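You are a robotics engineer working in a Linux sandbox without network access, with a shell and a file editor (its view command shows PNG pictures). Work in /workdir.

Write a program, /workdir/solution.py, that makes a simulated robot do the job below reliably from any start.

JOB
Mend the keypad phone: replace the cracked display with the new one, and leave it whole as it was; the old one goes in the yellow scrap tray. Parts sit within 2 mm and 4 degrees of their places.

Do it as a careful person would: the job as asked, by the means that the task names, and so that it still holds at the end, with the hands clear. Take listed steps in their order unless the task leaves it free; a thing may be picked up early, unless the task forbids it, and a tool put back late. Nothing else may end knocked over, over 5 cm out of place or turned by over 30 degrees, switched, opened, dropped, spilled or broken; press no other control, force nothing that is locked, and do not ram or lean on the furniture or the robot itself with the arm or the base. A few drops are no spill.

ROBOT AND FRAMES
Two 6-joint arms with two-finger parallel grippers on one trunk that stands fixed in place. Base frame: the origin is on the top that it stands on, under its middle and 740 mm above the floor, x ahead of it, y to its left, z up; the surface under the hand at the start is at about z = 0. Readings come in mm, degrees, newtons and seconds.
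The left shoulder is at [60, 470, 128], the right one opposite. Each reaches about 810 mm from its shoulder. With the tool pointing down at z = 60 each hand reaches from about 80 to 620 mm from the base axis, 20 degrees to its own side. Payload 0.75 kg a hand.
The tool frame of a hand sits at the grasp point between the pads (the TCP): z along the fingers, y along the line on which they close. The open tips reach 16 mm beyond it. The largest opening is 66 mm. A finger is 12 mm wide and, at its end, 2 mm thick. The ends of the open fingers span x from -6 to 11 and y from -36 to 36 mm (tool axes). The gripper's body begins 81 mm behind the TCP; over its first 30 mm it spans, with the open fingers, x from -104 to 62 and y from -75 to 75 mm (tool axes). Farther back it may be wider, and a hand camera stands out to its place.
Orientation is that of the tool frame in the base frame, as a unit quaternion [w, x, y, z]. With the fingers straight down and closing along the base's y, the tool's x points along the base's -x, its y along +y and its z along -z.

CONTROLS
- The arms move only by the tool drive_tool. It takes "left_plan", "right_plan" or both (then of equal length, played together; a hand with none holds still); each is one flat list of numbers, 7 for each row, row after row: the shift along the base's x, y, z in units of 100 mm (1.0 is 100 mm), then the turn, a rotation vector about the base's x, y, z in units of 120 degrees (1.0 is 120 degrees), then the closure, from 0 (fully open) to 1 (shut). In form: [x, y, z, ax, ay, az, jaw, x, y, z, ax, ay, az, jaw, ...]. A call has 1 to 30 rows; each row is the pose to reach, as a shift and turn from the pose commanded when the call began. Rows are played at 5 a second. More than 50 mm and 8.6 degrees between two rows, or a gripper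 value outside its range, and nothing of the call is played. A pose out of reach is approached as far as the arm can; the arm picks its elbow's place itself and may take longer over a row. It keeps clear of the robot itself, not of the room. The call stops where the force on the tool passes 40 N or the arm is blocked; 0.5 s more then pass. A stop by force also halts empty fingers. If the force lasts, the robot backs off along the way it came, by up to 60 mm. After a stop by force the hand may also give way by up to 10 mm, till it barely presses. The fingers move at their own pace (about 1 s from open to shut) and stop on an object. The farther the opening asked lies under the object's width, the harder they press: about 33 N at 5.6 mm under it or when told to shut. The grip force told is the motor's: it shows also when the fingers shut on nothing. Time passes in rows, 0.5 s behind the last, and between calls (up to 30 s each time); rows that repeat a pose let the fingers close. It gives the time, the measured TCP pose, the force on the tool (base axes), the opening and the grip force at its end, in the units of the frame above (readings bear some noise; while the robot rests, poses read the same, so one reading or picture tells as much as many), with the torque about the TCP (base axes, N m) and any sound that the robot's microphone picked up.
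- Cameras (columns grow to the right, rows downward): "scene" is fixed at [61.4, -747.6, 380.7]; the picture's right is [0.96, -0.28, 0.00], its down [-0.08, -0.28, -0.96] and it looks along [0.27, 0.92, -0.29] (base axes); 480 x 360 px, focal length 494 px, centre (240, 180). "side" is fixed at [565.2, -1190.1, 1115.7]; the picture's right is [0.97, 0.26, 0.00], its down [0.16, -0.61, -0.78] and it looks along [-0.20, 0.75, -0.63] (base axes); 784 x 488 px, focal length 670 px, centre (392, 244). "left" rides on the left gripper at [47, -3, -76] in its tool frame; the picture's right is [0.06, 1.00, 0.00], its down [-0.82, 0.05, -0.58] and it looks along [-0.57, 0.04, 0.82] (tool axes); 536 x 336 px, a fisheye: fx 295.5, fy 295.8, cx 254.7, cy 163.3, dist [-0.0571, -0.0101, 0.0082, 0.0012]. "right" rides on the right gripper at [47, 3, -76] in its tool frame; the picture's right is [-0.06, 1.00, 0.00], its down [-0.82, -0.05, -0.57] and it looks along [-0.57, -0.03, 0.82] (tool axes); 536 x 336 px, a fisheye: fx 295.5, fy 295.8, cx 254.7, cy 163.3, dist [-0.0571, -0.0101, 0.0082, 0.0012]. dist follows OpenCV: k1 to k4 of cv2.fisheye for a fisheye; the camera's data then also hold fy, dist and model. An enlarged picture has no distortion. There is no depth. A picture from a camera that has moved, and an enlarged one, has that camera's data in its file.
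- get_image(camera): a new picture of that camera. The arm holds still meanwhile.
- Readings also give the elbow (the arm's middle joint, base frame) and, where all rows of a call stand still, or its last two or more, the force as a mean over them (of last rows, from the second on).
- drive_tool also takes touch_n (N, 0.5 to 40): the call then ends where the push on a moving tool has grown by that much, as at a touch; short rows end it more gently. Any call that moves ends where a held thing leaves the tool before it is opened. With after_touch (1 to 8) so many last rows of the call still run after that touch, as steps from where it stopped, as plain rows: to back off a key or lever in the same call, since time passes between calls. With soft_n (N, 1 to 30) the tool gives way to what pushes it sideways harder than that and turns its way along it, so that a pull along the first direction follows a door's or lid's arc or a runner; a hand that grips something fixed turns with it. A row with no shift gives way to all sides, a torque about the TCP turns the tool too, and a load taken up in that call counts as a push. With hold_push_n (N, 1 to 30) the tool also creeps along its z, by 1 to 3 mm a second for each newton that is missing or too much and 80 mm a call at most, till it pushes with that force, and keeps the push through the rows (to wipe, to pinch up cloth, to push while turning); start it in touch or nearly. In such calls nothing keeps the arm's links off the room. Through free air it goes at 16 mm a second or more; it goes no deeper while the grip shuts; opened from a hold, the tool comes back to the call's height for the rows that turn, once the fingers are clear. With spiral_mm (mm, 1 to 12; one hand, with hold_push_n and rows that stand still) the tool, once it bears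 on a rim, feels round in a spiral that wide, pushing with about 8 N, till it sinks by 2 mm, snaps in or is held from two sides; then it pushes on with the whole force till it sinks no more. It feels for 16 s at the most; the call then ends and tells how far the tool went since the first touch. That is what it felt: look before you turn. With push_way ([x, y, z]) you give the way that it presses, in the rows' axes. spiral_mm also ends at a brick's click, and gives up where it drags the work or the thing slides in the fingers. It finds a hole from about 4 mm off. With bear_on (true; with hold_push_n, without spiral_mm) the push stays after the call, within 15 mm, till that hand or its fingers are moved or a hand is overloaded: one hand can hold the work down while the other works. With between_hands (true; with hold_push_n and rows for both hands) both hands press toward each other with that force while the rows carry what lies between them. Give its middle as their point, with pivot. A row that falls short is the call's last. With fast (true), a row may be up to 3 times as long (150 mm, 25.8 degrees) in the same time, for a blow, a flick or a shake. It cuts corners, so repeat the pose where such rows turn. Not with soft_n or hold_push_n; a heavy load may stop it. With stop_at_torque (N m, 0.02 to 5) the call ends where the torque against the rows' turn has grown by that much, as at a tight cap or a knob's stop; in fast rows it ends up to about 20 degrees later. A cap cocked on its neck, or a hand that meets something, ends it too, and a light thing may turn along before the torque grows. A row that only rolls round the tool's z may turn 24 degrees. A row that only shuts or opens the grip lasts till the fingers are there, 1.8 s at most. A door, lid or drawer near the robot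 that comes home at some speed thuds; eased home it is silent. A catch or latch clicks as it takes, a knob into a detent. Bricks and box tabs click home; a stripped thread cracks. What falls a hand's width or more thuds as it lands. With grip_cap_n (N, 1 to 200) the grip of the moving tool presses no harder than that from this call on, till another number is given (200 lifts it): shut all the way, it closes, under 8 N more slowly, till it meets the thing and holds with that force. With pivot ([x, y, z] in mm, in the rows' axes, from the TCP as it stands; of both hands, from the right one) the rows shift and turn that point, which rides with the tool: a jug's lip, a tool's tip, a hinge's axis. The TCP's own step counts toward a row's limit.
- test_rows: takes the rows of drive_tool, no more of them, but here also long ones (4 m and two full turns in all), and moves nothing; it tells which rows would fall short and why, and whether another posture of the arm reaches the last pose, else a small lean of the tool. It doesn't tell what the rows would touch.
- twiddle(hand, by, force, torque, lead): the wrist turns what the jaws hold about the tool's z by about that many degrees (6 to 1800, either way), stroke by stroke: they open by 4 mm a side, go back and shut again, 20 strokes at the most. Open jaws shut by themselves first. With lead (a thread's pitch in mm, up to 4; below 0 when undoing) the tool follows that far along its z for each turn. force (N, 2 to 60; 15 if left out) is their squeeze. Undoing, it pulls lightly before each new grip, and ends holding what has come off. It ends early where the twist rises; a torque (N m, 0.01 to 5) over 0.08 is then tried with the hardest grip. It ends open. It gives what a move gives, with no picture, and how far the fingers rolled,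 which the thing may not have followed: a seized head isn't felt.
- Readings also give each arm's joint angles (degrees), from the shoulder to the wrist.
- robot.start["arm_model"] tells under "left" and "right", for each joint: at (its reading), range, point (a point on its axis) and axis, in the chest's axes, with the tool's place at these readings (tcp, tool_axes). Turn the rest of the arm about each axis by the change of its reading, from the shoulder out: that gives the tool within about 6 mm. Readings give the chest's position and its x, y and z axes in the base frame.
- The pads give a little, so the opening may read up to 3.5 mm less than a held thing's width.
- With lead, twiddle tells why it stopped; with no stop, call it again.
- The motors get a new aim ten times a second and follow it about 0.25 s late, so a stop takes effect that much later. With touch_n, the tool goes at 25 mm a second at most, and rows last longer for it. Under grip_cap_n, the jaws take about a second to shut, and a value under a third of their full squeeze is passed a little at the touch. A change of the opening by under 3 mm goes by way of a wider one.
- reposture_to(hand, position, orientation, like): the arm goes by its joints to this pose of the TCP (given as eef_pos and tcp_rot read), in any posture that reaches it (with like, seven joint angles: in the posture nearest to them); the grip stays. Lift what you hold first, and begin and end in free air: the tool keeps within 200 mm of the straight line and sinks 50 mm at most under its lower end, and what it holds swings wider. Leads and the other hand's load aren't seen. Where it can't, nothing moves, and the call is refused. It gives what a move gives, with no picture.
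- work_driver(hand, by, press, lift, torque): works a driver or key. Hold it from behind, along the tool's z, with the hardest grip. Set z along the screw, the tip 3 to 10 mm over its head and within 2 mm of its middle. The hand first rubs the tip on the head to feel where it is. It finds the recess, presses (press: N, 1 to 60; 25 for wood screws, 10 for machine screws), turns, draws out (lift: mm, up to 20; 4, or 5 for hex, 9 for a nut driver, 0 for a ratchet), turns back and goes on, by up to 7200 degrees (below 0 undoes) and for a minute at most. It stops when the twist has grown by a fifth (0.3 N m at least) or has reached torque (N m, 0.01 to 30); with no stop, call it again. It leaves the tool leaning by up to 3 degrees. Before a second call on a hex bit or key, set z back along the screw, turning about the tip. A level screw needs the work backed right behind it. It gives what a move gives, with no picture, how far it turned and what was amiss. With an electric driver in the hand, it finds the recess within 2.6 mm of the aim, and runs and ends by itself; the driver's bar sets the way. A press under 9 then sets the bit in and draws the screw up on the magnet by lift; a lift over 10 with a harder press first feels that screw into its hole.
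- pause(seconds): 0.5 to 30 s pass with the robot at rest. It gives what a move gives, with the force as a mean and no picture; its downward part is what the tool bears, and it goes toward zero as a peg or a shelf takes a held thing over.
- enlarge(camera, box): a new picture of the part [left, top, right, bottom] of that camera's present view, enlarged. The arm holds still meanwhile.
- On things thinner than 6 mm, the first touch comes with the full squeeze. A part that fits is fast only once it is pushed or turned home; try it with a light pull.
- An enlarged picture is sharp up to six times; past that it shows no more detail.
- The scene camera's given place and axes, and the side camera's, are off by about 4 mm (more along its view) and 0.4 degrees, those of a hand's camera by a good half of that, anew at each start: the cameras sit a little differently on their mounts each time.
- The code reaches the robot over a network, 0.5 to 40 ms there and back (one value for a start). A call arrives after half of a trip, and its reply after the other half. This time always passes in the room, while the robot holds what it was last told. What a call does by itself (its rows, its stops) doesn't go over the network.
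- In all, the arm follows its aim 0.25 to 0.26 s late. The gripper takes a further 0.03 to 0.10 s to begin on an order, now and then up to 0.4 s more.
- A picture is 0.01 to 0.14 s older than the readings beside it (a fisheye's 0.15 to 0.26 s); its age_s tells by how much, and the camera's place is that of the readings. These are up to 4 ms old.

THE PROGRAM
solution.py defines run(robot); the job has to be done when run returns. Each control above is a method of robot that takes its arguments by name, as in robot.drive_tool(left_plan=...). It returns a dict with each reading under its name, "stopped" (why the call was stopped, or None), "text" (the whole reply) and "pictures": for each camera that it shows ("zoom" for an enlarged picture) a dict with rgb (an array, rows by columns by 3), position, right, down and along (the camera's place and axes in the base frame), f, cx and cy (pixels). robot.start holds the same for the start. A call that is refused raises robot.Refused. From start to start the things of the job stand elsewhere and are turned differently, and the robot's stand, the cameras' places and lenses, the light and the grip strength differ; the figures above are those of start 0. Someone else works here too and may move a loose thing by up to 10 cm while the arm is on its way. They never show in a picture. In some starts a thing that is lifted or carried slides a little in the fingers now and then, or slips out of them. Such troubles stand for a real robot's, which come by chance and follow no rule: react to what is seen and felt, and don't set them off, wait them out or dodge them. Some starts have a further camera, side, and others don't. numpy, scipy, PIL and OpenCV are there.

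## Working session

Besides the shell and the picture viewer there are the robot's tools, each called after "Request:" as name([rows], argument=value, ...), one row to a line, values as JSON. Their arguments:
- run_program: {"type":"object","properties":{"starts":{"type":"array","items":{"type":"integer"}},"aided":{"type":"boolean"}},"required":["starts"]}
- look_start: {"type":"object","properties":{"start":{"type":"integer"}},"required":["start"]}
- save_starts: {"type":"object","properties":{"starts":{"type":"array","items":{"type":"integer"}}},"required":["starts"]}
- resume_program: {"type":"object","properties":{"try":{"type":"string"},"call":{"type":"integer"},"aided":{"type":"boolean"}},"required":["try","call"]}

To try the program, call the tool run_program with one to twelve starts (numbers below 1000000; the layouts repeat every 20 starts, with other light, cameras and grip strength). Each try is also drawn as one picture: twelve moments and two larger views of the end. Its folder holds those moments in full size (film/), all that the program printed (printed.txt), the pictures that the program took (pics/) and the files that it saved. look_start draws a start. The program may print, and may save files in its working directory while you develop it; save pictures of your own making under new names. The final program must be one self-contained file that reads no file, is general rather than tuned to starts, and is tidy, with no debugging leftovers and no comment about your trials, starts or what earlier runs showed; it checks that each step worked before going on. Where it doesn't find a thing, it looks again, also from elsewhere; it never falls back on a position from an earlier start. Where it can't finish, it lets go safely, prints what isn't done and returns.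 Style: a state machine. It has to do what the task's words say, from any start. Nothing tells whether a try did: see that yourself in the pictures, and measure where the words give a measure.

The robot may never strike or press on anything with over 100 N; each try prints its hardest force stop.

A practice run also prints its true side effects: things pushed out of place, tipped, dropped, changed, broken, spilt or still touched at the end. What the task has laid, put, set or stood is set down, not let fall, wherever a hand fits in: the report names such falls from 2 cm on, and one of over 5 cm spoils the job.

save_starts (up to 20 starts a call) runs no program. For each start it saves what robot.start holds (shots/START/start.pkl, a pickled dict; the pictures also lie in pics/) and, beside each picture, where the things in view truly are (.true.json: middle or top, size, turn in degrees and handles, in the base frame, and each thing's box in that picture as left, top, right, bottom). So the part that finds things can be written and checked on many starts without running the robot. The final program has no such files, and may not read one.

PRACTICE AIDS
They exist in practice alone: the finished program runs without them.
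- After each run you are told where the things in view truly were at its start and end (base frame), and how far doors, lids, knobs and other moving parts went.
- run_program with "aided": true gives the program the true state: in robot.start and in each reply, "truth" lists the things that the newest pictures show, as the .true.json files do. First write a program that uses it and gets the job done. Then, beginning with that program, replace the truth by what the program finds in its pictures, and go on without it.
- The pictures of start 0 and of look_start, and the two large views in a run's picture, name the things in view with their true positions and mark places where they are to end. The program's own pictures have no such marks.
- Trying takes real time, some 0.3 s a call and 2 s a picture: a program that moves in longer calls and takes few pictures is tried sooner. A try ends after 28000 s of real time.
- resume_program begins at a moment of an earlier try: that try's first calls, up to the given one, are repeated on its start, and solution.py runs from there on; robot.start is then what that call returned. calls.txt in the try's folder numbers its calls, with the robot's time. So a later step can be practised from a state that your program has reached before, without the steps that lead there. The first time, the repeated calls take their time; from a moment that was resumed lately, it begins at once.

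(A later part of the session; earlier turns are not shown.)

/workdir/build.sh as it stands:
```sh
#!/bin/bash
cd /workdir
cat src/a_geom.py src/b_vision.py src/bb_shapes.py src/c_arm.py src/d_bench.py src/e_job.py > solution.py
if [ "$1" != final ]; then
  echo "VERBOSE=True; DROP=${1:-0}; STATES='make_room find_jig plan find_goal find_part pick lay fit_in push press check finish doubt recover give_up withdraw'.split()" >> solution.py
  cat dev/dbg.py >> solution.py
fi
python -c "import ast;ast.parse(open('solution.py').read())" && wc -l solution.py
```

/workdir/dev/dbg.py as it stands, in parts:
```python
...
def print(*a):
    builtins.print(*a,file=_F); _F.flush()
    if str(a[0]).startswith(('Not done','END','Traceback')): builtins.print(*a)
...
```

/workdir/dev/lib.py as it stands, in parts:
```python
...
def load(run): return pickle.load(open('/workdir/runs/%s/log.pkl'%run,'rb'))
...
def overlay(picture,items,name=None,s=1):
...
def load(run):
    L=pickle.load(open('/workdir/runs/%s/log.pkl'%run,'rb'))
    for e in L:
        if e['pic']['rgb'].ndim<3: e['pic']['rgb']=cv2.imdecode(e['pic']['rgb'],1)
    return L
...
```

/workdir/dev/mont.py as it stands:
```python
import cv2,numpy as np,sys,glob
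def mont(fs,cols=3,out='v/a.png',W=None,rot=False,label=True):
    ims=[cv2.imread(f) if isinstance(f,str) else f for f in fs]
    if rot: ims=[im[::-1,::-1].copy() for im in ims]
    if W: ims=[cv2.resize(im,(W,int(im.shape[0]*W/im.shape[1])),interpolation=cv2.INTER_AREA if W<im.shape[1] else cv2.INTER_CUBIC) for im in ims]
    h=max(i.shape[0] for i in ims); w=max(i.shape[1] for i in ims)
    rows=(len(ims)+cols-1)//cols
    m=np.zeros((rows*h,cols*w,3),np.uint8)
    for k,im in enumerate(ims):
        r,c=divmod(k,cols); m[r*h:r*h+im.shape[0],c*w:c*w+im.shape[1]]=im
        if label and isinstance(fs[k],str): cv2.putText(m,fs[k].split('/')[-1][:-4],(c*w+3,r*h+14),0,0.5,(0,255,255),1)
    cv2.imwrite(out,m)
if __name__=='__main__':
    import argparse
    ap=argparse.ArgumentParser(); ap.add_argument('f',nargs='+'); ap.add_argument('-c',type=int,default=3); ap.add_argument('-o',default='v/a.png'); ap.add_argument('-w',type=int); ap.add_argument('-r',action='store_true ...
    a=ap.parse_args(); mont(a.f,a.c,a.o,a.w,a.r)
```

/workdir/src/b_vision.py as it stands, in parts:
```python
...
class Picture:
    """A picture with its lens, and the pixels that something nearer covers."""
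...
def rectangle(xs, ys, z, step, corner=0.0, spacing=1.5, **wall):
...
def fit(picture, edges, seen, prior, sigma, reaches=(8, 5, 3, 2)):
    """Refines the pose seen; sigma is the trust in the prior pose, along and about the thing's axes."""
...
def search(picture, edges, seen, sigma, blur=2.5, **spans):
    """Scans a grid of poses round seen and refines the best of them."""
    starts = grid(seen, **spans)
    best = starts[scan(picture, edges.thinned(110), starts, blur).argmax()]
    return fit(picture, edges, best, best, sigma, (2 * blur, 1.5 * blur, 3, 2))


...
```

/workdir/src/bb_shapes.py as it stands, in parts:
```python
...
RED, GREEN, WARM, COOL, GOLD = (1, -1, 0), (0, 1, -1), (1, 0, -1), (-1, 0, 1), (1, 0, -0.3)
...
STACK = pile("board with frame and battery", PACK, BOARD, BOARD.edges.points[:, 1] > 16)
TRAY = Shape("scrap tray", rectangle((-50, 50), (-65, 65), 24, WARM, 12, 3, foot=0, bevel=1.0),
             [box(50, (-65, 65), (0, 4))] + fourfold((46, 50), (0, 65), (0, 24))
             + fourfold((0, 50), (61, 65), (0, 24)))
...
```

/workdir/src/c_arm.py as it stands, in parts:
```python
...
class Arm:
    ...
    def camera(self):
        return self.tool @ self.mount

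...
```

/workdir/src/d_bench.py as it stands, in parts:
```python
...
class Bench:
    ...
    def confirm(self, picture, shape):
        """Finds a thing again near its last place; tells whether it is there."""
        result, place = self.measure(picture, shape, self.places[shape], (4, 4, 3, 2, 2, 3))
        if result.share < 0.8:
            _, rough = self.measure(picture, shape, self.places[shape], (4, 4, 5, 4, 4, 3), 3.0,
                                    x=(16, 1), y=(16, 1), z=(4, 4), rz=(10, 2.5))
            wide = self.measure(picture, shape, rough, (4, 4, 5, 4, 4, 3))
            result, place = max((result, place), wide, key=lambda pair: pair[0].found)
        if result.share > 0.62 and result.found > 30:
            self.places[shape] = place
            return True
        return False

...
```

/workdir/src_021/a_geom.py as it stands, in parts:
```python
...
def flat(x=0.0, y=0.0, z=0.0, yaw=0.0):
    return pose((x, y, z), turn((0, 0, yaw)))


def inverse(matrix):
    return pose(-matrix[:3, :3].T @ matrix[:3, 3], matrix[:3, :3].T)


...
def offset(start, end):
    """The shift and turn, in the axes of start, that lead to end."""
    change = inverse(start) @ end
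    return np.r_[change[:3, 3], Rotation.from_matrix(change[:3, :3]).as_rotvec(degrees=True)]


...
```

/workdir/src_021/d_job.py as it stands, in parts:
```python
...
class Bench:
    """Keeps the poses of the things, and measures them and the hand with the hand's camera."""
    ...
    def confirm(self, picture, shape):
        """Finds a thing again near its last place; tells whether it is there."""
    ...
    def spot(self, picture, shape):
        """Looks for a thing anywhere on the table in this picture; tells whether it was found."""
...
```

```bash
cd /workdir && cat dev/dbg.py dev/lib.py dev/summ.py dev/inhand.py; ls runs | tail -30; nproc; free -g
```

```text
# ======== development hooks ========
import pickle, time, traceback
np.set_printoptions(precision=2, suppress=True, linewidth=200)
import builtins
_F=open('log.txt','w')
def print(*a):
    builtins.print(*a,file=_F); _F.flush()
    if str(a[0]).startswith(('Not done','END','Traceback')): builtins.print(*a)
LOG=[]; DEV=dict(reply=None,truth=None,job=None,t=0)
def pack(p):
    return dict(rgb=p.rgb.astype(np.uint8),f=p.focal[0],cx=p.centre[0]+.5,cy=p.centre[1]+.5,position=p.camera[:3,3],right=p.camera[:3,0],down=p.camera[:3,1],along=p.camera[:3,2])
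def rel(m):
    J=DEV['job'].places.get(JIG,np.eye(4)); return offset(J,m)
_take=Arm.take
def take(self,reply):
    _take(self,reply); DEV['t']=reply['time_s']
    x=[l for l in reply.get('text','').split('\n') if l and not l.startswith(('left_','right_','time_s','chest','left joints','right joints'))]
    if x and reply is not self.robot.start: print('      >>',reply['time_s'],x)
Arm.take=take
_go=Arm.go
def go(self,*t,**o):
    DEV['q0']=self.q.copy(); r=_go(self,*t,**o)
    if self.side=='left' and VERBOSE:
        J=DEV['job'].places.get(JIG,np.eye(4))
        print('    go %.1f'%DEV['t'],apply(inverse(J),tip_of(t[-1])),'miss',gap(t[-1],self.tool),'F',self.force,'w',self.opening)
    return r
Arm.go=go
_learn=Arm.learn; JLOG=[]
def learn(self,d):
    if self.side=='left': JLOG.append(np.r_[self.q,self.aim,d,self.friction.T.ravel(),DEV['q0']])
    _learn(self,d)
Arm.learn=learn
_photo=Arm.photo
def photo(self,view=NEAR_VIEW,fingers=True):
    p=_photo(self,view,fingers); job=DEV['job']; DEV.setdefault('given',[]).append((inverse(self.read)@p.camera)[:3,3])
    LOG.append(dict(pic=pack(p),mount=self.mount,w=self.opening,read=self.read,error=self.error.copy(),t=DEV['t'],state=DEV.get('state'),fits=[],truth=DEV['truth'],
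        places={k.name:v.copy() for k,v in job.places.items()},held=job.bench.held and job.bench.held.name,in_hand=job.bench.in_hand))
    return p
Arm.photo=photo
_measure=Bench.measure
def measure(self,picture,shape,place,sigma,*a,**k):
    t=time.process_time(); r,p=_measure(self,picture,shape,place,sigma,*a,**k)
    LOG[-1]['fits'].append(dict(name=shape.name,seen=r.seen,prior=inverse(self.arm.camera)@place,edges=vars(self.visible(shape,place)),found=r.found,share=r.share))
    if VERBOSE: print('      #%d %s%s n%d s%.2f'%(len(LOG)-1,shape.name[:9],'*' if k else '',r.found,r.share),'at',rel(p))
    return r,p
Bench.measure=measure
def show_truth():
    T=DEV['truth']
    if T:
        c=DEV['centre']; print('      T:','; '.join('%s %s y%g t%s'%(t['name'],[int(v) for v in np.array(t['centre'])-c],t['yaw']+90,t.get('tilt')) for t in T if t['name'] in ('cracked display','new display','battery cover','block battery','circuit board','battery frame','scrap tray')))
def wrap_state(name):
    f=getattr(Job,name)
    def g(self,*a):
        DEV['state']=name; n0=len(LOG)
        print('%s %s t=%.0f'%(name.upper(),(self.part.name+' '+self.purpose) if self.part else '',DEV['t']),'err',self.arm.error)
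        try: return f(self,*a)
        finally:
            if name in ('check','pick','find_part') or (name=='plan' and len(LOG)>n0): show_truth()
    setattr(Job,name,g)
for _n in STATES: wrap_state(_n)
class Spy:
    def __init__(self,robot): self._r=robot
    def __getattr__(self,k): return getattr(self._r,k)
    def enlarge(self,**k):
        r=self._r.enlarge(**k); DEV['truth']=r.get('truth')
        if 'heard' in r.get('text',''): print('      >>',DEV['t'],['in picture '+r['text'].split('heard')[1][:20]])
        return r
    def drive_tool(self,**k):
        job=DEV['job']
        if DEV.get('drop') is not None and 'left_plan' in k:
            rows=np.array(k['left_plan']).reshape(-1,7); n=DEV['drop']
            if n>=len(rows): DEV['drop']-=len(rows)
            else:
                DEV['drop']=None; DEV['drops']=DEV.get('drops',0)+1
                rows=np.r_[rows,np.repeat(rows[-1:],3,0)][:min(30,n+4)]; rows[n:n+2,6]=1-(job.part.width+5)/66
                self._r.drive_tool(left_plan=rows.ravel().tolist())
                r=dict(self._r.drive_tool(left_plan=[0,0,0,0,0,0,1]*6)); r['stopped']='dev drop'
                # resync the commanded pose with the aim kept by Arm
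                DEV['resync']=moved(job.arm.forward(job.arm.aim)[0],rows[-1,:6]*([100]*3+[120]*3))
                print('      >>',DEV['t'],['DROP row %d'%n]); return r
        return self._r.drive_tool(**k)
_play=Arm.play
def play(self,*a,**k):
    r=_play(self,*a,**k)
    if DEV.get('resync') is not None: self.aim=self.joints_for(DEV.pop('resync'),self.q)[0]
    return r
Arm.play=play
_carry=Job.carry
def carry(self,goal):
    R=DEV['rng']
    if DEV.get('drops',0)<DROP and R.random()<0.55:
        way=[self.places[self.part]]+self.way_to(goal); rows=[]
        for a,b in zip(way,way[1:]):
            g=gap(level(a),b); n=int(max(size(g[:2]),4*abs(g[5]))/22)+1
            for t in np.arange(n)/n:
                p=self.bench.on_jig(moved(level(a),g*t)); rows.append(0.25 if abs(g[5])>30 else 1.0 if abs(p[0])<95 and abs(p[1])<110 else 0.3)
        DEV['arm_drop']=int(R.choice(len(rows),p=np.array(rows)/sum(rows)))
    try: return _carry(self,goal)
    finally: DEV['drop']=DEV['arm_drop']=None
Job.carry=carry
_cross=Job.cross
def cross(self,*a,**k):
    if DEV.get('arm_drop') is not None: DEV['drop']=DEV['arm_drop']; DEV['arm_drop']=None
    return _cross(self,*a,**k)
Job.cross=cross
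_whole=Bench.is_whole
def is_whole(self,picture,shape):
    r=_whole(self,picture,shape); print('      whole',shape.name[:9],r); return r
Bench.is_whole=is_whole
def run(robot):
    DEV['rng']=np.random.default_rng(int(time.time()*1000)%2**31+int(abs(robot.start['left_eef_pos'][0])*10))
    c=[t['centre'] for t in robot.start.get('truth',[]) if t['name']=='front shell']
    DEV['centre']=np.array([c[0][0],c[0][1],0]) if c else np.zeros(3)
    job=DEV['job']=Job(Spy(robot))
    try: job.run()
    except Exception: print(traceback.format_exc())
    finally:
        for e in LOG: e['pic']['rgb']=cv2.imencode('.png',e['pic']['rgb'])[1]
        pickle.dump(LOG,open('log.pkl','wb')); np.save('joints.npy',np.array(JLOG))
    print('END t=%.0f steps left %d, pictures %d'%(DEV['t'],len(job.to_fit)+(not job.scrapped),len(LOG)))
import sys,os,pickle
for _f in ('a_geom','b_vision','bb_shapes','c_arm','d_bench','e_job'): exec(open('/workdir/src/%s.py'%_f).read())
np.set_printoptions(precision=2, suppress=True, linewidth=200)
sys.path.insert(0,'/workdir/dev')
from mont import mont
def load(run): return pickle.load(open('/workdir/runs/%s/log.pkl'%run,'rb'))
def bgr(e): return np.ascontiguousarray(e['pic']['rgb'][:,:,::-1])
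def overlay(picture,items,name=None,s=1):
    im=np.ascontiguousarray(np.clip(picture.rgb[:,:,::-1],0,255).astype(np.uint8))
    im=cv2.resize(im,None,fx=s,fy=s,interpolation=cv2.INTER_CUBIC)
    for edges,seen in items:
        if not len(edges.points): continue
        pts,pix,nor=trace(picture,edges,seen); vis=picture.shows(pix); d,g=find_steps(picture,pix,nor,edges.step,2)
        for (x,y),v,dd,gg in zip(pix,vis,d,g):
            if v: cv2.circle(im,(int(((x+.5)*s-.5)*16),int(((y+.5)*s-.5)*16)),20,(0,255,0) if abs(dd)<.8 and gg>1.5 else (255,0,255),-1,cv2.LINE_AA,4)
    if name: cv2.imwrite(name,im)
    return im
def plot(series,w=520,h=400,title=''):
    im=np.full((h,w,3),255,np.uint8)
    X=np.concatenate([np.asarray(s[0],float) for s in series]); Y=np.concatenate([np.asarray(s[1],float) for s in series])
    x0,x1,y0,y1=X.min(),X.max(),Y.min(),Y.max(); 
    if x1==x0:x1+=1
    if y1==y0:y1+=1
    f=lambda x,y:(int(45+(x-x0)/(x1-x0)*(w-55)),int(h-22-(y-y0)/(y1-y0)*(h-42)))
    def ticks(a,b):
        s=10**np.floor(np.log10((b-a)/2)); s*=[1,2,5][min(2,int((b-a)/s/8))] if (b-a)/s>8 else 1 if (b-a)/s>4 else .5
        return np.arange(np.ceil(a/s),np.floor(b/s)+1)*s
    for t in ticks(x0,x1): cv2.line(im,f(t,y0),f(t,y1),(225,)*3); cv2.putText(im,'%g'%round(t,4),(f(t,y0)[0]-10,h-6),0,.38,(0,0,0))
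    for t in ticks(y0,y1): cv2.line(im,f(x0,t),f(x1,t),(225,)*3); cv2.putText(im,'%g'%round(t,4),(2,f(x0,t)[1]+4),0,.38,(0,0,0))
    cols=[(200,0,0),(0,0,220),(0,150,0),(160,0,160),(0,140,200),(120,120,0),(0,0,0)]
    for k,s in enumerate(series):
        p=[f(x,y) for x,y in zip(s[0],s[1])]
        if len(s)<3:
            for a,b in zip(p,p[1:]): cv2.line(im,a,b,cols[k%7],1,cv2.LINE_AA)
        for a in p: cv2.circle(im,a,2,cols[k%7],-1)
    cv2.putText(im,title,(50,14),0,.5,(0,0,0)); return im
def rectify(pic,seen,z,xs,ys,s=8,step=5,gain=1.,g=1.):
    X,Y=np.meshgrid(np.arange(xs[0],xs[1],1/s),np.arange(ys[1],ys[0],-1/s))
    pix=pic.project(apply(seen,np.stack([X,Y,0*X+z],-1)))
    im=np.clip(pic.sample(pix)[:,:,::-1]*gain/255,0,1)**g
    im=np.ascontiguousarray((im*255).astype(np.uint8)); o=im.copy()
    for x in range(int(np.ceil(xs[0]/step))*step,xs[1],step):
        u=int((x-xs[0])*s); cv2.line(o,(u,0),(u,im.shape[0]),(0,255,255),1); 
    for y in range(int(np.ceil(ys[0]/step))*step,ys[1],step):
        v=int((ys[1]-y)*s); cv2.line(o,(0,v),(im.shape[1],v),(0,255,255),1)
    im=cv2.addWeighted(im,.78,o,.22,0)
    for x in range(int(np.ceil(xs[0]/step/2))*step*2,xs[1],step*2): cv2.putText(im,str(x),(int((x-xs[0])*s)-8,12),0,.4,(0,255,255))
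    for y in range(int(np.ceil(ys[0]/step/2))*step*2,ys[1],step*2): cv2.putText(im,str(y),(2,int((ys[1]-y)*s)+4),0,.4,(0,255,255))
    return im
def load(run):
    L=pickle.load(open('/workdir/runs/%s/log.pkl'%run,'rb'))
    for e in L:
        if e['pic']['rgb'].ndim<3: e['pic']['rgb']=cv2.imdecode(e['pic']['rgb'],1)
    return L
def pic_of(e):
    p=Picture(e['pic']); p.cover([apply(inverse(e['mount']),b) for b in finger_bodies(e['w'])],3); return p
def show(e,fits=None,s=1,label=''):
    F=e['fits'] if fits is None else [e['fits'][k] for k in fits]
    im=overlay(pic_of(e),[(Edges(**f['edges']),f['seen']) for f in F],s=s)
    cv2.putText(im,label,(4,16),0,.55,(0,255,255),1); return im
def sheet(run,idx,cols=3,W=None,fits=None,s=1):
    L=load(run); mont([show(L[i],fits,s,'#%d'%i) for i in idx],cols,W=W)
import sys,glob,re
for d in sorted(glob.glob('/workdir/runs/%s_start*'%sys.argv[1]),key=lambda s:int(s.split('start')[1])):
    T=open(d+'/log.txt').read().split('\n'); out=[]; st=None; n=0
    for l in T:
        m=re.match(r'([A-Z_]+) (.*) t=(\d+)',l)
        if m and m[1]!='END':
            if st in('FIT_IN',): out[-1]+='(%d)'%n
            st=m[1]; n=0
            if st in ('PICK','FIT_IN','PRESS','DOUBT','GIVE_UP'): out.append({'PICK':'| %s>%s@%s'%({'battery cover':'cov','board with frame and battery':'stack','cracked display':'old','new display':'new','frame with battery':'pack','circuit board':'board','battery frame':'frame'}.get(m[2][:-6].strip() if m[2][-1]!='e' or m[2][-2]=='d' else m[2][:-5],m[2][:4]),m[2].split()[-1][0],m[3])}.get(st,st.lower()))
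        elif l.startswith('    go'): n+=1
        elif l.startswith(('Setback','Traceback','END','The hand')) or 'Error' in l: out.append('**'+l.replace('Setback: the ','').replace('board with frame and battery','stack')+'**')
        elif '>>' in l: out.append('<'+re.sub(r"heard: |[\[\]']|stopped in row \d+ \(left hand\): |; the commanded.*","",l.split(None,2)[2])+'>')
    print(d.split('/')[-1],' '.join(out))
exec(open('/workdir/dev/lib.py').read())
import glob
H=hand(0,0,0)
for d in sorted(glob.glob('/workdir/runs/%s_start*'%sys.argv[1]),key=lambda s:int(s.split('start')[1])):
    L=pickle.load(open(d+'/log.pkl','rb')); seqs=[]; last=None
    for e in L:
        if e['held']:
            F=[f for f in e['fits'] if f['name']==e['held']]
            o=offset(np.eye(4),H@e['mount']@F[-1]['seen'])
            if last!=e['held']: seqs.append([e['held'],[]])
            seqs[-1][1].append(o)
        last=e['held']
    out=[]
    for n,O in seqs:
        O=np.array(O); dd=np.diff(O,axis=0)[:1]
        out.append('%s z%.1f'%(n[:4],O[0,2])+(' d(%.1f %.1f %.0f)'%tuple(dd[0,1:4]) if len(dd) else ' LOST'))
    print(d.split('_')[-1],' | '.join(out))
014_start0
015_start0
016_start0
017_start0
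018_start0
019_start0
020_start0
020_start1
020_start2
020_start3
020_start4
020_start5
020_start6
020_start7
021_start0
021_start1
021_start10
021_start12
021_start13
021_start15
021_start18
021_start3
021_start5
021_start7
021_start8
021_start9
022_start4
022_start8
023_start4
023_start8
2
               total        used        free      shared  buff/cache   available
Mem:               3           0           3           0           0           3
Swap:              0           0           0
```

```bash
cd /workdir && cp -r src src_023 && ./build.sh final
```

```text
1337 solution.py
```

Request:
run_program(starts=[0,1])

```text
start 0: the program ran to its end; ended at 374 s after 228 calls; force stops 0; side effects: none; picture: runs/024_start0/film.png
truly, at the start (base frame, mm): new display middle [233.0, 170.0, 14.0], turned -90.0 degrees; front shell middle [263.0, -20.0, 24.0], turned -90.0 degrees; battery cover middle [263.0, -20.0, 29.0], turned -90.0 degrees; yellow scrap tray top [368.0, 195.0, 4.0], turned 90.0 degrees; scrap tray middle [368.0, 195.0, 12.0], turned -90.0 degrees; leaflet middle [580.0, -48.0, 133.0], turned -86.0 degrees; wide camera middle [335.0, -435.0, 15.0], turned -90.0 degrees; loudspeaker middle [279.0, -435.0, 15.0], turned -90.0 degrees; card reader middle [391.0, -435.0, 15.0], turned -90.0 degrees; headphone socket middle [223.0, -435.0, 16.0], turned -90.0 degrees; zoom camera middle [335.0, -493.0, 15.0], turned -90.0 degrees; camera bezel middle [391.0, -493.0, 15.0], turned -90.0 degrees; vibration motor middle [279.0, -493.0, 15.0], turned -90.0 degrees; small parts board middle [316.0, -493.0, 7.0], turned -90.0 degrees
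truly, at the end (base frame, mm): new display middle [263.0, 6.0, 24.0], turned -90.0 degrees; front shell middle [263.0, -20.0, 24.0], turned -90.0 degrees; battery cover middle [263.0, -20.0, 29.0], turned -90.0 degrees; cracked display middle [367.0, 195.0, 6.0], turned -90.0 degrees; yellow scrap tray top [368.0, 195.0, 4.0], turned 90.0 degrees; scrap tray middle [368.0, 195.0, 12.0], turned -90.0 degrees; wide camera middle [335.0, -435.0, 15.0], turned -90.0 degrees; loudspeaker middle [279.0, -435.0, 15.0], turned -90.0 degrees; card reader middle [391.0, -435.0, 15.0], turned -90.0 degrees; headphone socket middle [223.0, -435.0, 16.0], turned -90.0 degrees; zoom camera middle [335.0, -493.0, 15.0], turned -90.0 degrees; vibration motor middle [279.0, -493.0, 15.0], turned -90.0 degrees; camera bezel middle [391.0, -493.0, 15.0], turned -90.0 degrees; small parts board middle [316.0, -493.0, 7.0], turned -90.0 degrees; earpiece middle [223.0, -493.0, 15.0], turned -90.0 degrees; chip shield middle [335.0, -551.0, 15.0], turned -90.0 degrees

start 1: the program ran to its end; ended at 355 s after 220 calls; force stops 0; side effects: none; picture: runs/024_start1/film.png
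truly, at the start (base frame, mm): new display middle [233.0, 170.0, 14.0], turned -90.0 degrees; front shell middle [263.0, -20.0, 24.0], turned -90.0 degrees; battery cover middle [263.0, -20.0, 29.0], turned -90.0 degrees; yellow scrap tray top [368.0, 195.0, 4.0], turned 90.0 degrees; leaflet middle [572.0, -68.0, 133.0], turned -84.0 degrees; scrap tray middle [368.0, 195.0, 12.0], turned -90.0 degrees; wide camera middle [335.0, -435.0, 15.0], turned -90.0 degrees; loudspeaker middle [279.0, -435.0, 15.0], turned -90.0 degrees; card reader middle [391.0, -435.0, 15.0], turned -90.0 degrees; headphone socket middle [223.0, -435.0, 16.0], turned -90.0 degrees; zoom camera middle [335.0, -493.0, 15.0], turned -90.0 degrees; vibration motor middle [279.0, -493.0, 15.0], turned -90.0 degrees; camera bezel middle [391.0, -493.0, 15.0], turned -90.0 degrees; small parts board middle [316.0, -493.0, 7.0], turned -90.0 degrees; earpiece middle [223.0, -493.0, 15.0], turned -90.0 degrees
truly, at the end (base frame, mm): new display middle [263.0, 6.0, 24.0], turned -90.0 degrees; front shell middle [263.0, -20.0, 24.0], turned -90.0 degrees; battery cover middle [263.0, -20.0, 29.0], turned -90.0 degrees; cracked display middle [366.0, 194.0, 6.0], turned -89.0 degrees; yellow scrap tray top [368.0, 195.0, 4.0], turned 90.0 degrees; scrap tray middle [368.0, 195.0, 12.0], turned -90.0 degrees; wide camera middle [335.0, -435.0, 15.0], turned -90.0 degrees; loudspeaker middle [279.0, -435.0, 15.0], turned -90.0 degrees; card reader middle [391.0, -435.0, 15.0], turned -90.0 degrees; headphone socket middle [223.0, -435.0, 16.0], turned -90.0 degrees; zoom camera middle [335.0, -493.0, 15.0], turned -90.0 degrees; vibration motor middle [279.0, -493.0, 15.0], turned -90.0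 degrees; camera bezel middle [391.0, -493.0, 15.0], turned -90.0 degrees; small parts board middle [316.0, -493.0, 7.0], turned -90.0 degrees; earpiece middle [223.0, -493.0, 15.0], turned -90.0 degrees; chip shield middle [335.0, -551.0, 15.0], turned -90.0 degrees
Setback: the scrap tray could not be measured
```

View /workdir/runs/024_start1/film.png

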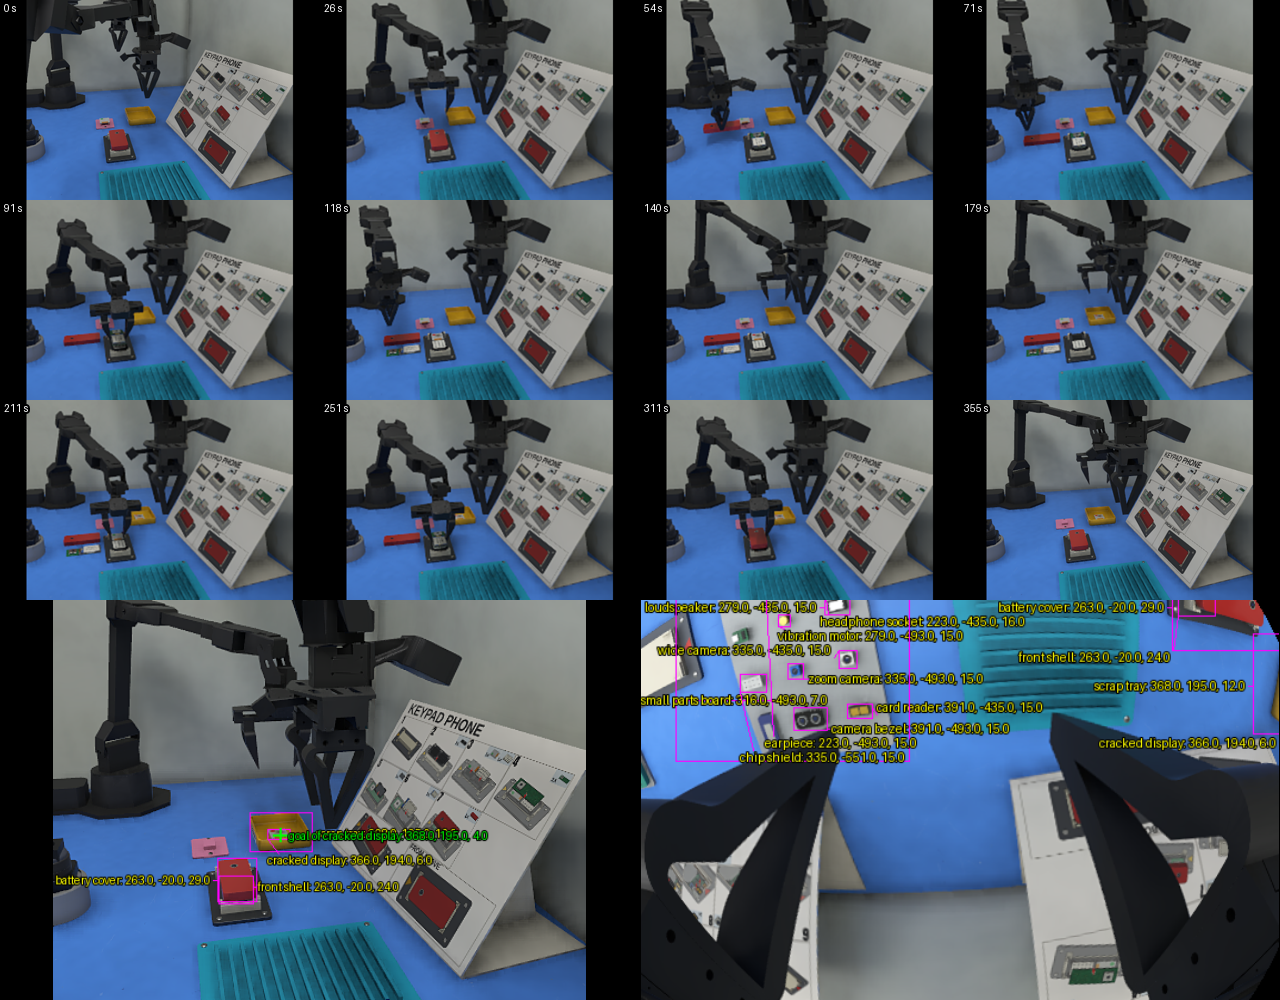

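```bash
cd /workdir && cp solution.py fallback_024.py; ls runs/024_start1 runs/024_start1/pics | head -80; sed -n 1,12p runs/024_start1/calls.txt | cut -c1-200
```

```text
runs/024_start1:
calls.txt
film
film.png
pics
printed.txt
solution.py

runs/024_start1/pics:
000_left.json
000_left.png
000_right.json
000_right.png
000_scene.json
000_scene.png
000_side.json
000_side.png
005_zoom.json
005_zoom.png
008_zoom.json
008_zoom.png
011_zoom.json
011_zoom.png
013_zoom.json
013_zoom.png
016_zoom.json
016_zoom.png
019_zoom.json
019_zoom.png
022_zoom.json
022_zoom.png
027_zoom.json
027_zoom.png
032_zoom.json
032_zoom.png
037_zoom.json
037_zoom.png
048_zoom.json
048_zoom.png
052_zoom.json
052_zoom.png
055_zoom.json
055_zoom.png
060_zoom.json
060_zoom.png
065_zoom.json
065_zoom.png
069_zoom.json
069_zoom.png
080_zoom.json
080_zoom.png
087_zoom.json
087_zoom.png
089_zoom.json
089_zoom.png
095_zoom.json
095_zoom.png
098_zoom.json
098_zoom.png
100_zoom.json
100_zoom.png
103_zoom.json
103_zoom.png
108_zoom.json
108_zoom.png
112_zoom.json
112_zoom.png
122_zoom.json
122_zoom.png
128_zoom.json
128_zoom.png
130_zoom.json
130_zoom.png
135_zoom.json
135_zoom.png
139_zoom.json
139_zoom.png
144_zoom.json
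144_zoom.png
146_zoom.json
1 3.2 s drive_tool
2 4.3 s drive_tool
3 10.2 s drive_tool
4 10.2 s enlarge
5 11.5 s drive_tool
6 13.0 s drive_tool
7 13.0 s enlarge
8 17.6 s drive_tool
9 17.6 s enlarge
10 22.5 s drive_tool
11 22.6 s enlarge
12 25.8 s drive_tool
```

```bash
cd /workdir && cat dev/mont.py; python - <<'E'
exec(open('dev/lib.py').read())
ims=[cv2.imread('runs/024_start1/pics/%s_zoom.png'%k) for k in ('095','098','100','103','108','112')]
mont(ims,3,W=1400)
E
```

```text
import cv2,numpy as np,sys,glob
def mont(fs,cols=3,out='v/a.png',W=None,rot=False,label=True):
    ims=[cv2.imread(f) if isinstance(f,str) else f for f in fs]
    if rot: ims=[im[::-1,::-1].copy() for im in ims]
    if W: ims=[cv2.resize(im,(W,int(im.shape[0]*W/im.shape[1])),interpolation=cv2.INTER_AREA if W<im.shape[1] else cv2.INTER_CUBIC) for im in ims]
    h=max(i.shape[0] for i in ims); w=max(i.shape[1] for i in ims)
    rows=(len(ims)+cols-1)//cols
    m=np.zeros((rows*h,cols*w,3),np.uint8)
    for k,im in enumerate(ims):
        r,c=divmod(k,cols); m[r*h:r*h+im.shape[0],c*w:c*w+im.shape[1]]=im
        if label and isinstance(fs[k],str): cv2.putText(m,fs[k].split('/')[-1][:-4],(c*w+3,r*h+14),0,0.5,(0,255,255),1)
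    cv2.imwrite(out,m)
if __name__=='__main__':
    import argparse
    ap=argparse.ArgumentParser(); ap.add_argument('f',nargs='+'); ap.add_argument('-c',type=int,default=3); ap.add_argument('-o',default='v/a.png'); ap.add_argument('-w',type=int); ap.add_argument('-r',action='store_true')
    a=ap.parse_args(); mont(a.f,a.c,a.o,a.w,a.r)
```

View /workdir/v/a.png

```text
read_image /workdir/v/a.png failed: ret.returncode=1, ret.stderr=b'convert: the picture is 4200x2800 pixels; each side may be at most 4096\n'
```

```bash
cd /workdir && python dev/mont.py runs/024_start1/pics/{095,098,100,103,108,112}_zoom.png -c 3 -w 430
```

```text
(no output)
```

View /workdir/v/a.png

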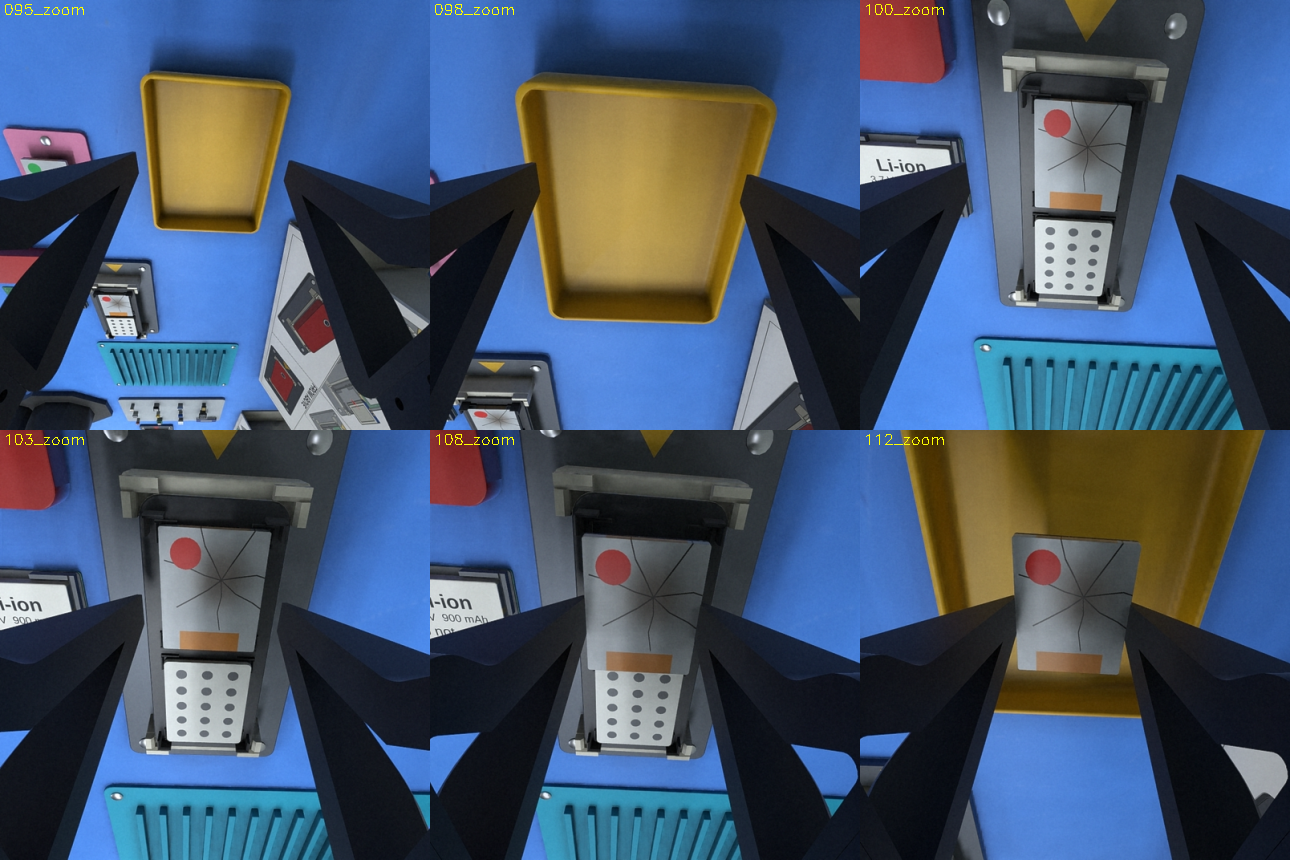

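```bash
cd /workdir && python dev/mont.py runs/024_start1/pics/{069,080,087,089}_zoom.png -c 4 -w 330
```

```text
(no output)
```

View /workdir/v/a.png

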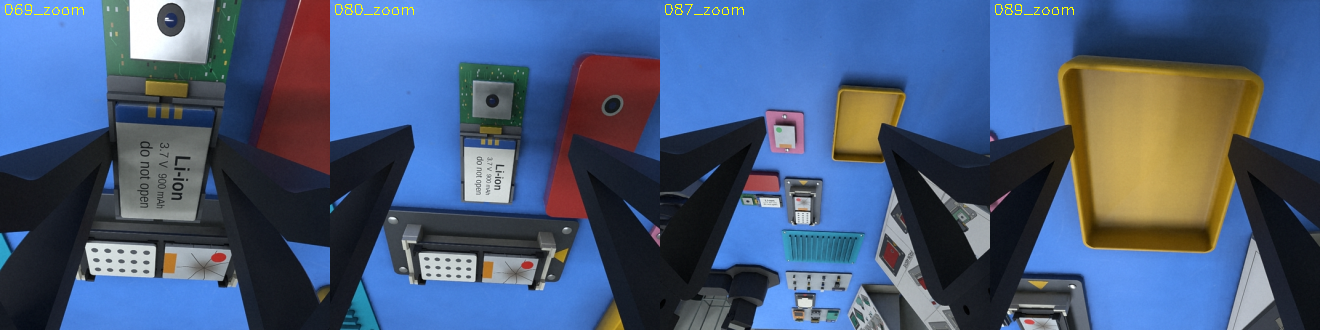

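```bash
cd /workdir && cat >> dev/lib.py <<'E'
import json
def file_pic(run,k):
    d=json.load(open('/workdir/runs/%s/pics/%s_zoom.json'%(run,k))); d['rgb']=cv2.imread('/workdir/runs/%s/pics/%s_zoom.png'%(run,k))[:,:,::-1]
    return Picture(d)
E
cat runs/024_start1/pics/089_zoom.json; python - <<'E'
exec(open('dev/lib.py').read())
ims=[]
for k in ('089','098'):
    p=file_pic('024_start1',k)
    seen=inverse(p.camera)@flat(368,195,0)
    r=search(p,TRAY.edges,seen,(4,4,5,4,4,3),3.0,x=(25,1),y=(25,1),z=(8,4),rz=(10,2.5))
    r=fit(p,TRAY.edges,r.seen,r.seen,(8,8,8,4,4,4))
    print(r.found,r.share,offset(np.eye(4),p.camera@r.seen))
    ims.append(overlay(p,[(TRAY.edges,r.seen)],s=1.5))
mont(ims,2)
E
```

```text
{"position": [363.4, 280.5, 147.8], "right": [0.9985, 0.0541, 0.0031], "down": [0.0433, -0.8332, 0.5513], "along": [0.0324, -0.5503, -0.8343], "f": 401.7, "cx": 267.0, "cy": 297.9, "age_s": 0.181}118 0.7972972972972973 [368.49 197.65  -3.55   1.96   0.14  -0.49]
118 0.7972972972972973 [368.29 197.63  -3.57   1.99   0.18  -0.47]
```

View /workdir/v/a.png

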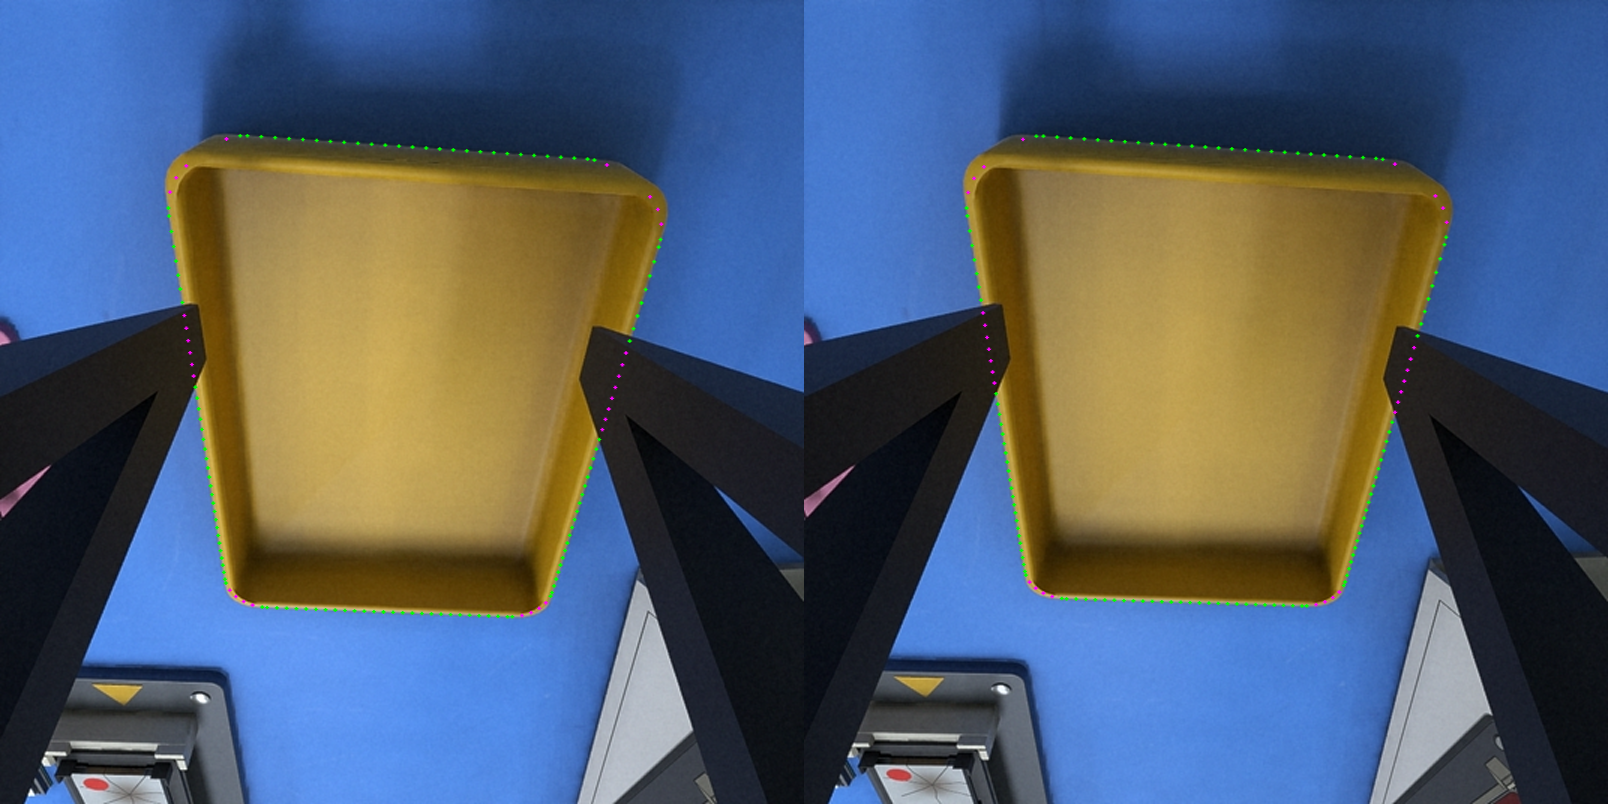

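```bash
cd /workdir && python - <<'E'
exec(open('dev/lib.py').read())
p=file_pic('024_start1','089'); seen=inverse(p.camera)@flat(368.4,197.6,-3.5)
for c in (12,10,9,8,7,6):
    E=rectangle((-50, 50), (-65, 65), 24, WARM, c, 3, foot=0, bevel=1.0)
    r=fit(p,E,seen,seen,(8,8,8,4,4,4)); print(c,r.found,r.share,offset(np.eye(4),p.camera@r.seen))
class A: pass
p=file_pic('024_start1','087'); a=A(); a.camera=p.camera
b=Bench(a); print(b.spot(p,TRAY,[flat(300,200,0)],0.6*190+55),offset(np.eye(4),b.places[TRAY]))
p=file_pic('024_start1','089'); a.camera=p.camera
print(b.confirm(p,TRAY),offset(np.eye(4),b.places[TRAY]))
E
```

```text
12 118 0.7972972972972973 [368.49 197.65  -3.55   1.95   0.14  -0.49]
10 123 0.831081081081081 [368.49 197.65  -3.55   1.94   0.13  -0.49]
9 130 0.8783783783783784 [368.49 197.65  -3.56   1.94   0.13  -0.49]
8 133 0.875 [368.49 197.64  -3.59   1.96   0.14  -0.49]
7 131 0.8851351351351351 [368.49 197.63  -3.61   1.95   0.14  -0.49]
6 126 0.8289473684210527 [368.48 197.63  -3.6    1.95   0.13  -0.5 ]
True [370.82 197.85 -10.29   0.     0.     0.27]
True [368.49 197.65  -3.56   1.95   0.13  -0.49]
```

```bash
cd /workdir && python - <<'E'
import re
def sub(f,a,b):
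    s=open(f).read(); assert s.count(a)==1,(f,a,s.count(a)); open(f,'w').write(s.replace(a,b))
sub('src/bb_shapes.py','24, WARM, 12, 3, foot','24, WARM, 8, 3, foot')
sub('src/d_bench.py','x=(16, 1), y=(16, 1), z=(4, 4), rz=(10, 2.5))','x=(16, 1.3), y=(16, 1.3), z=(8, 4), rz=(10, 2.5))')
E
cat > dev/sub.py <<'E'
def sub(f,a,b):
    f='/workdir/src/'+f if not f.startswith(('dev','/')) else f
    s=open(f).read(); assert s.count(a)==1,(f,a,s.count(a)); open(f,'w').write(s.replace(a,b))
E
./build.sh 0
```

```text
1460 solution.py
```

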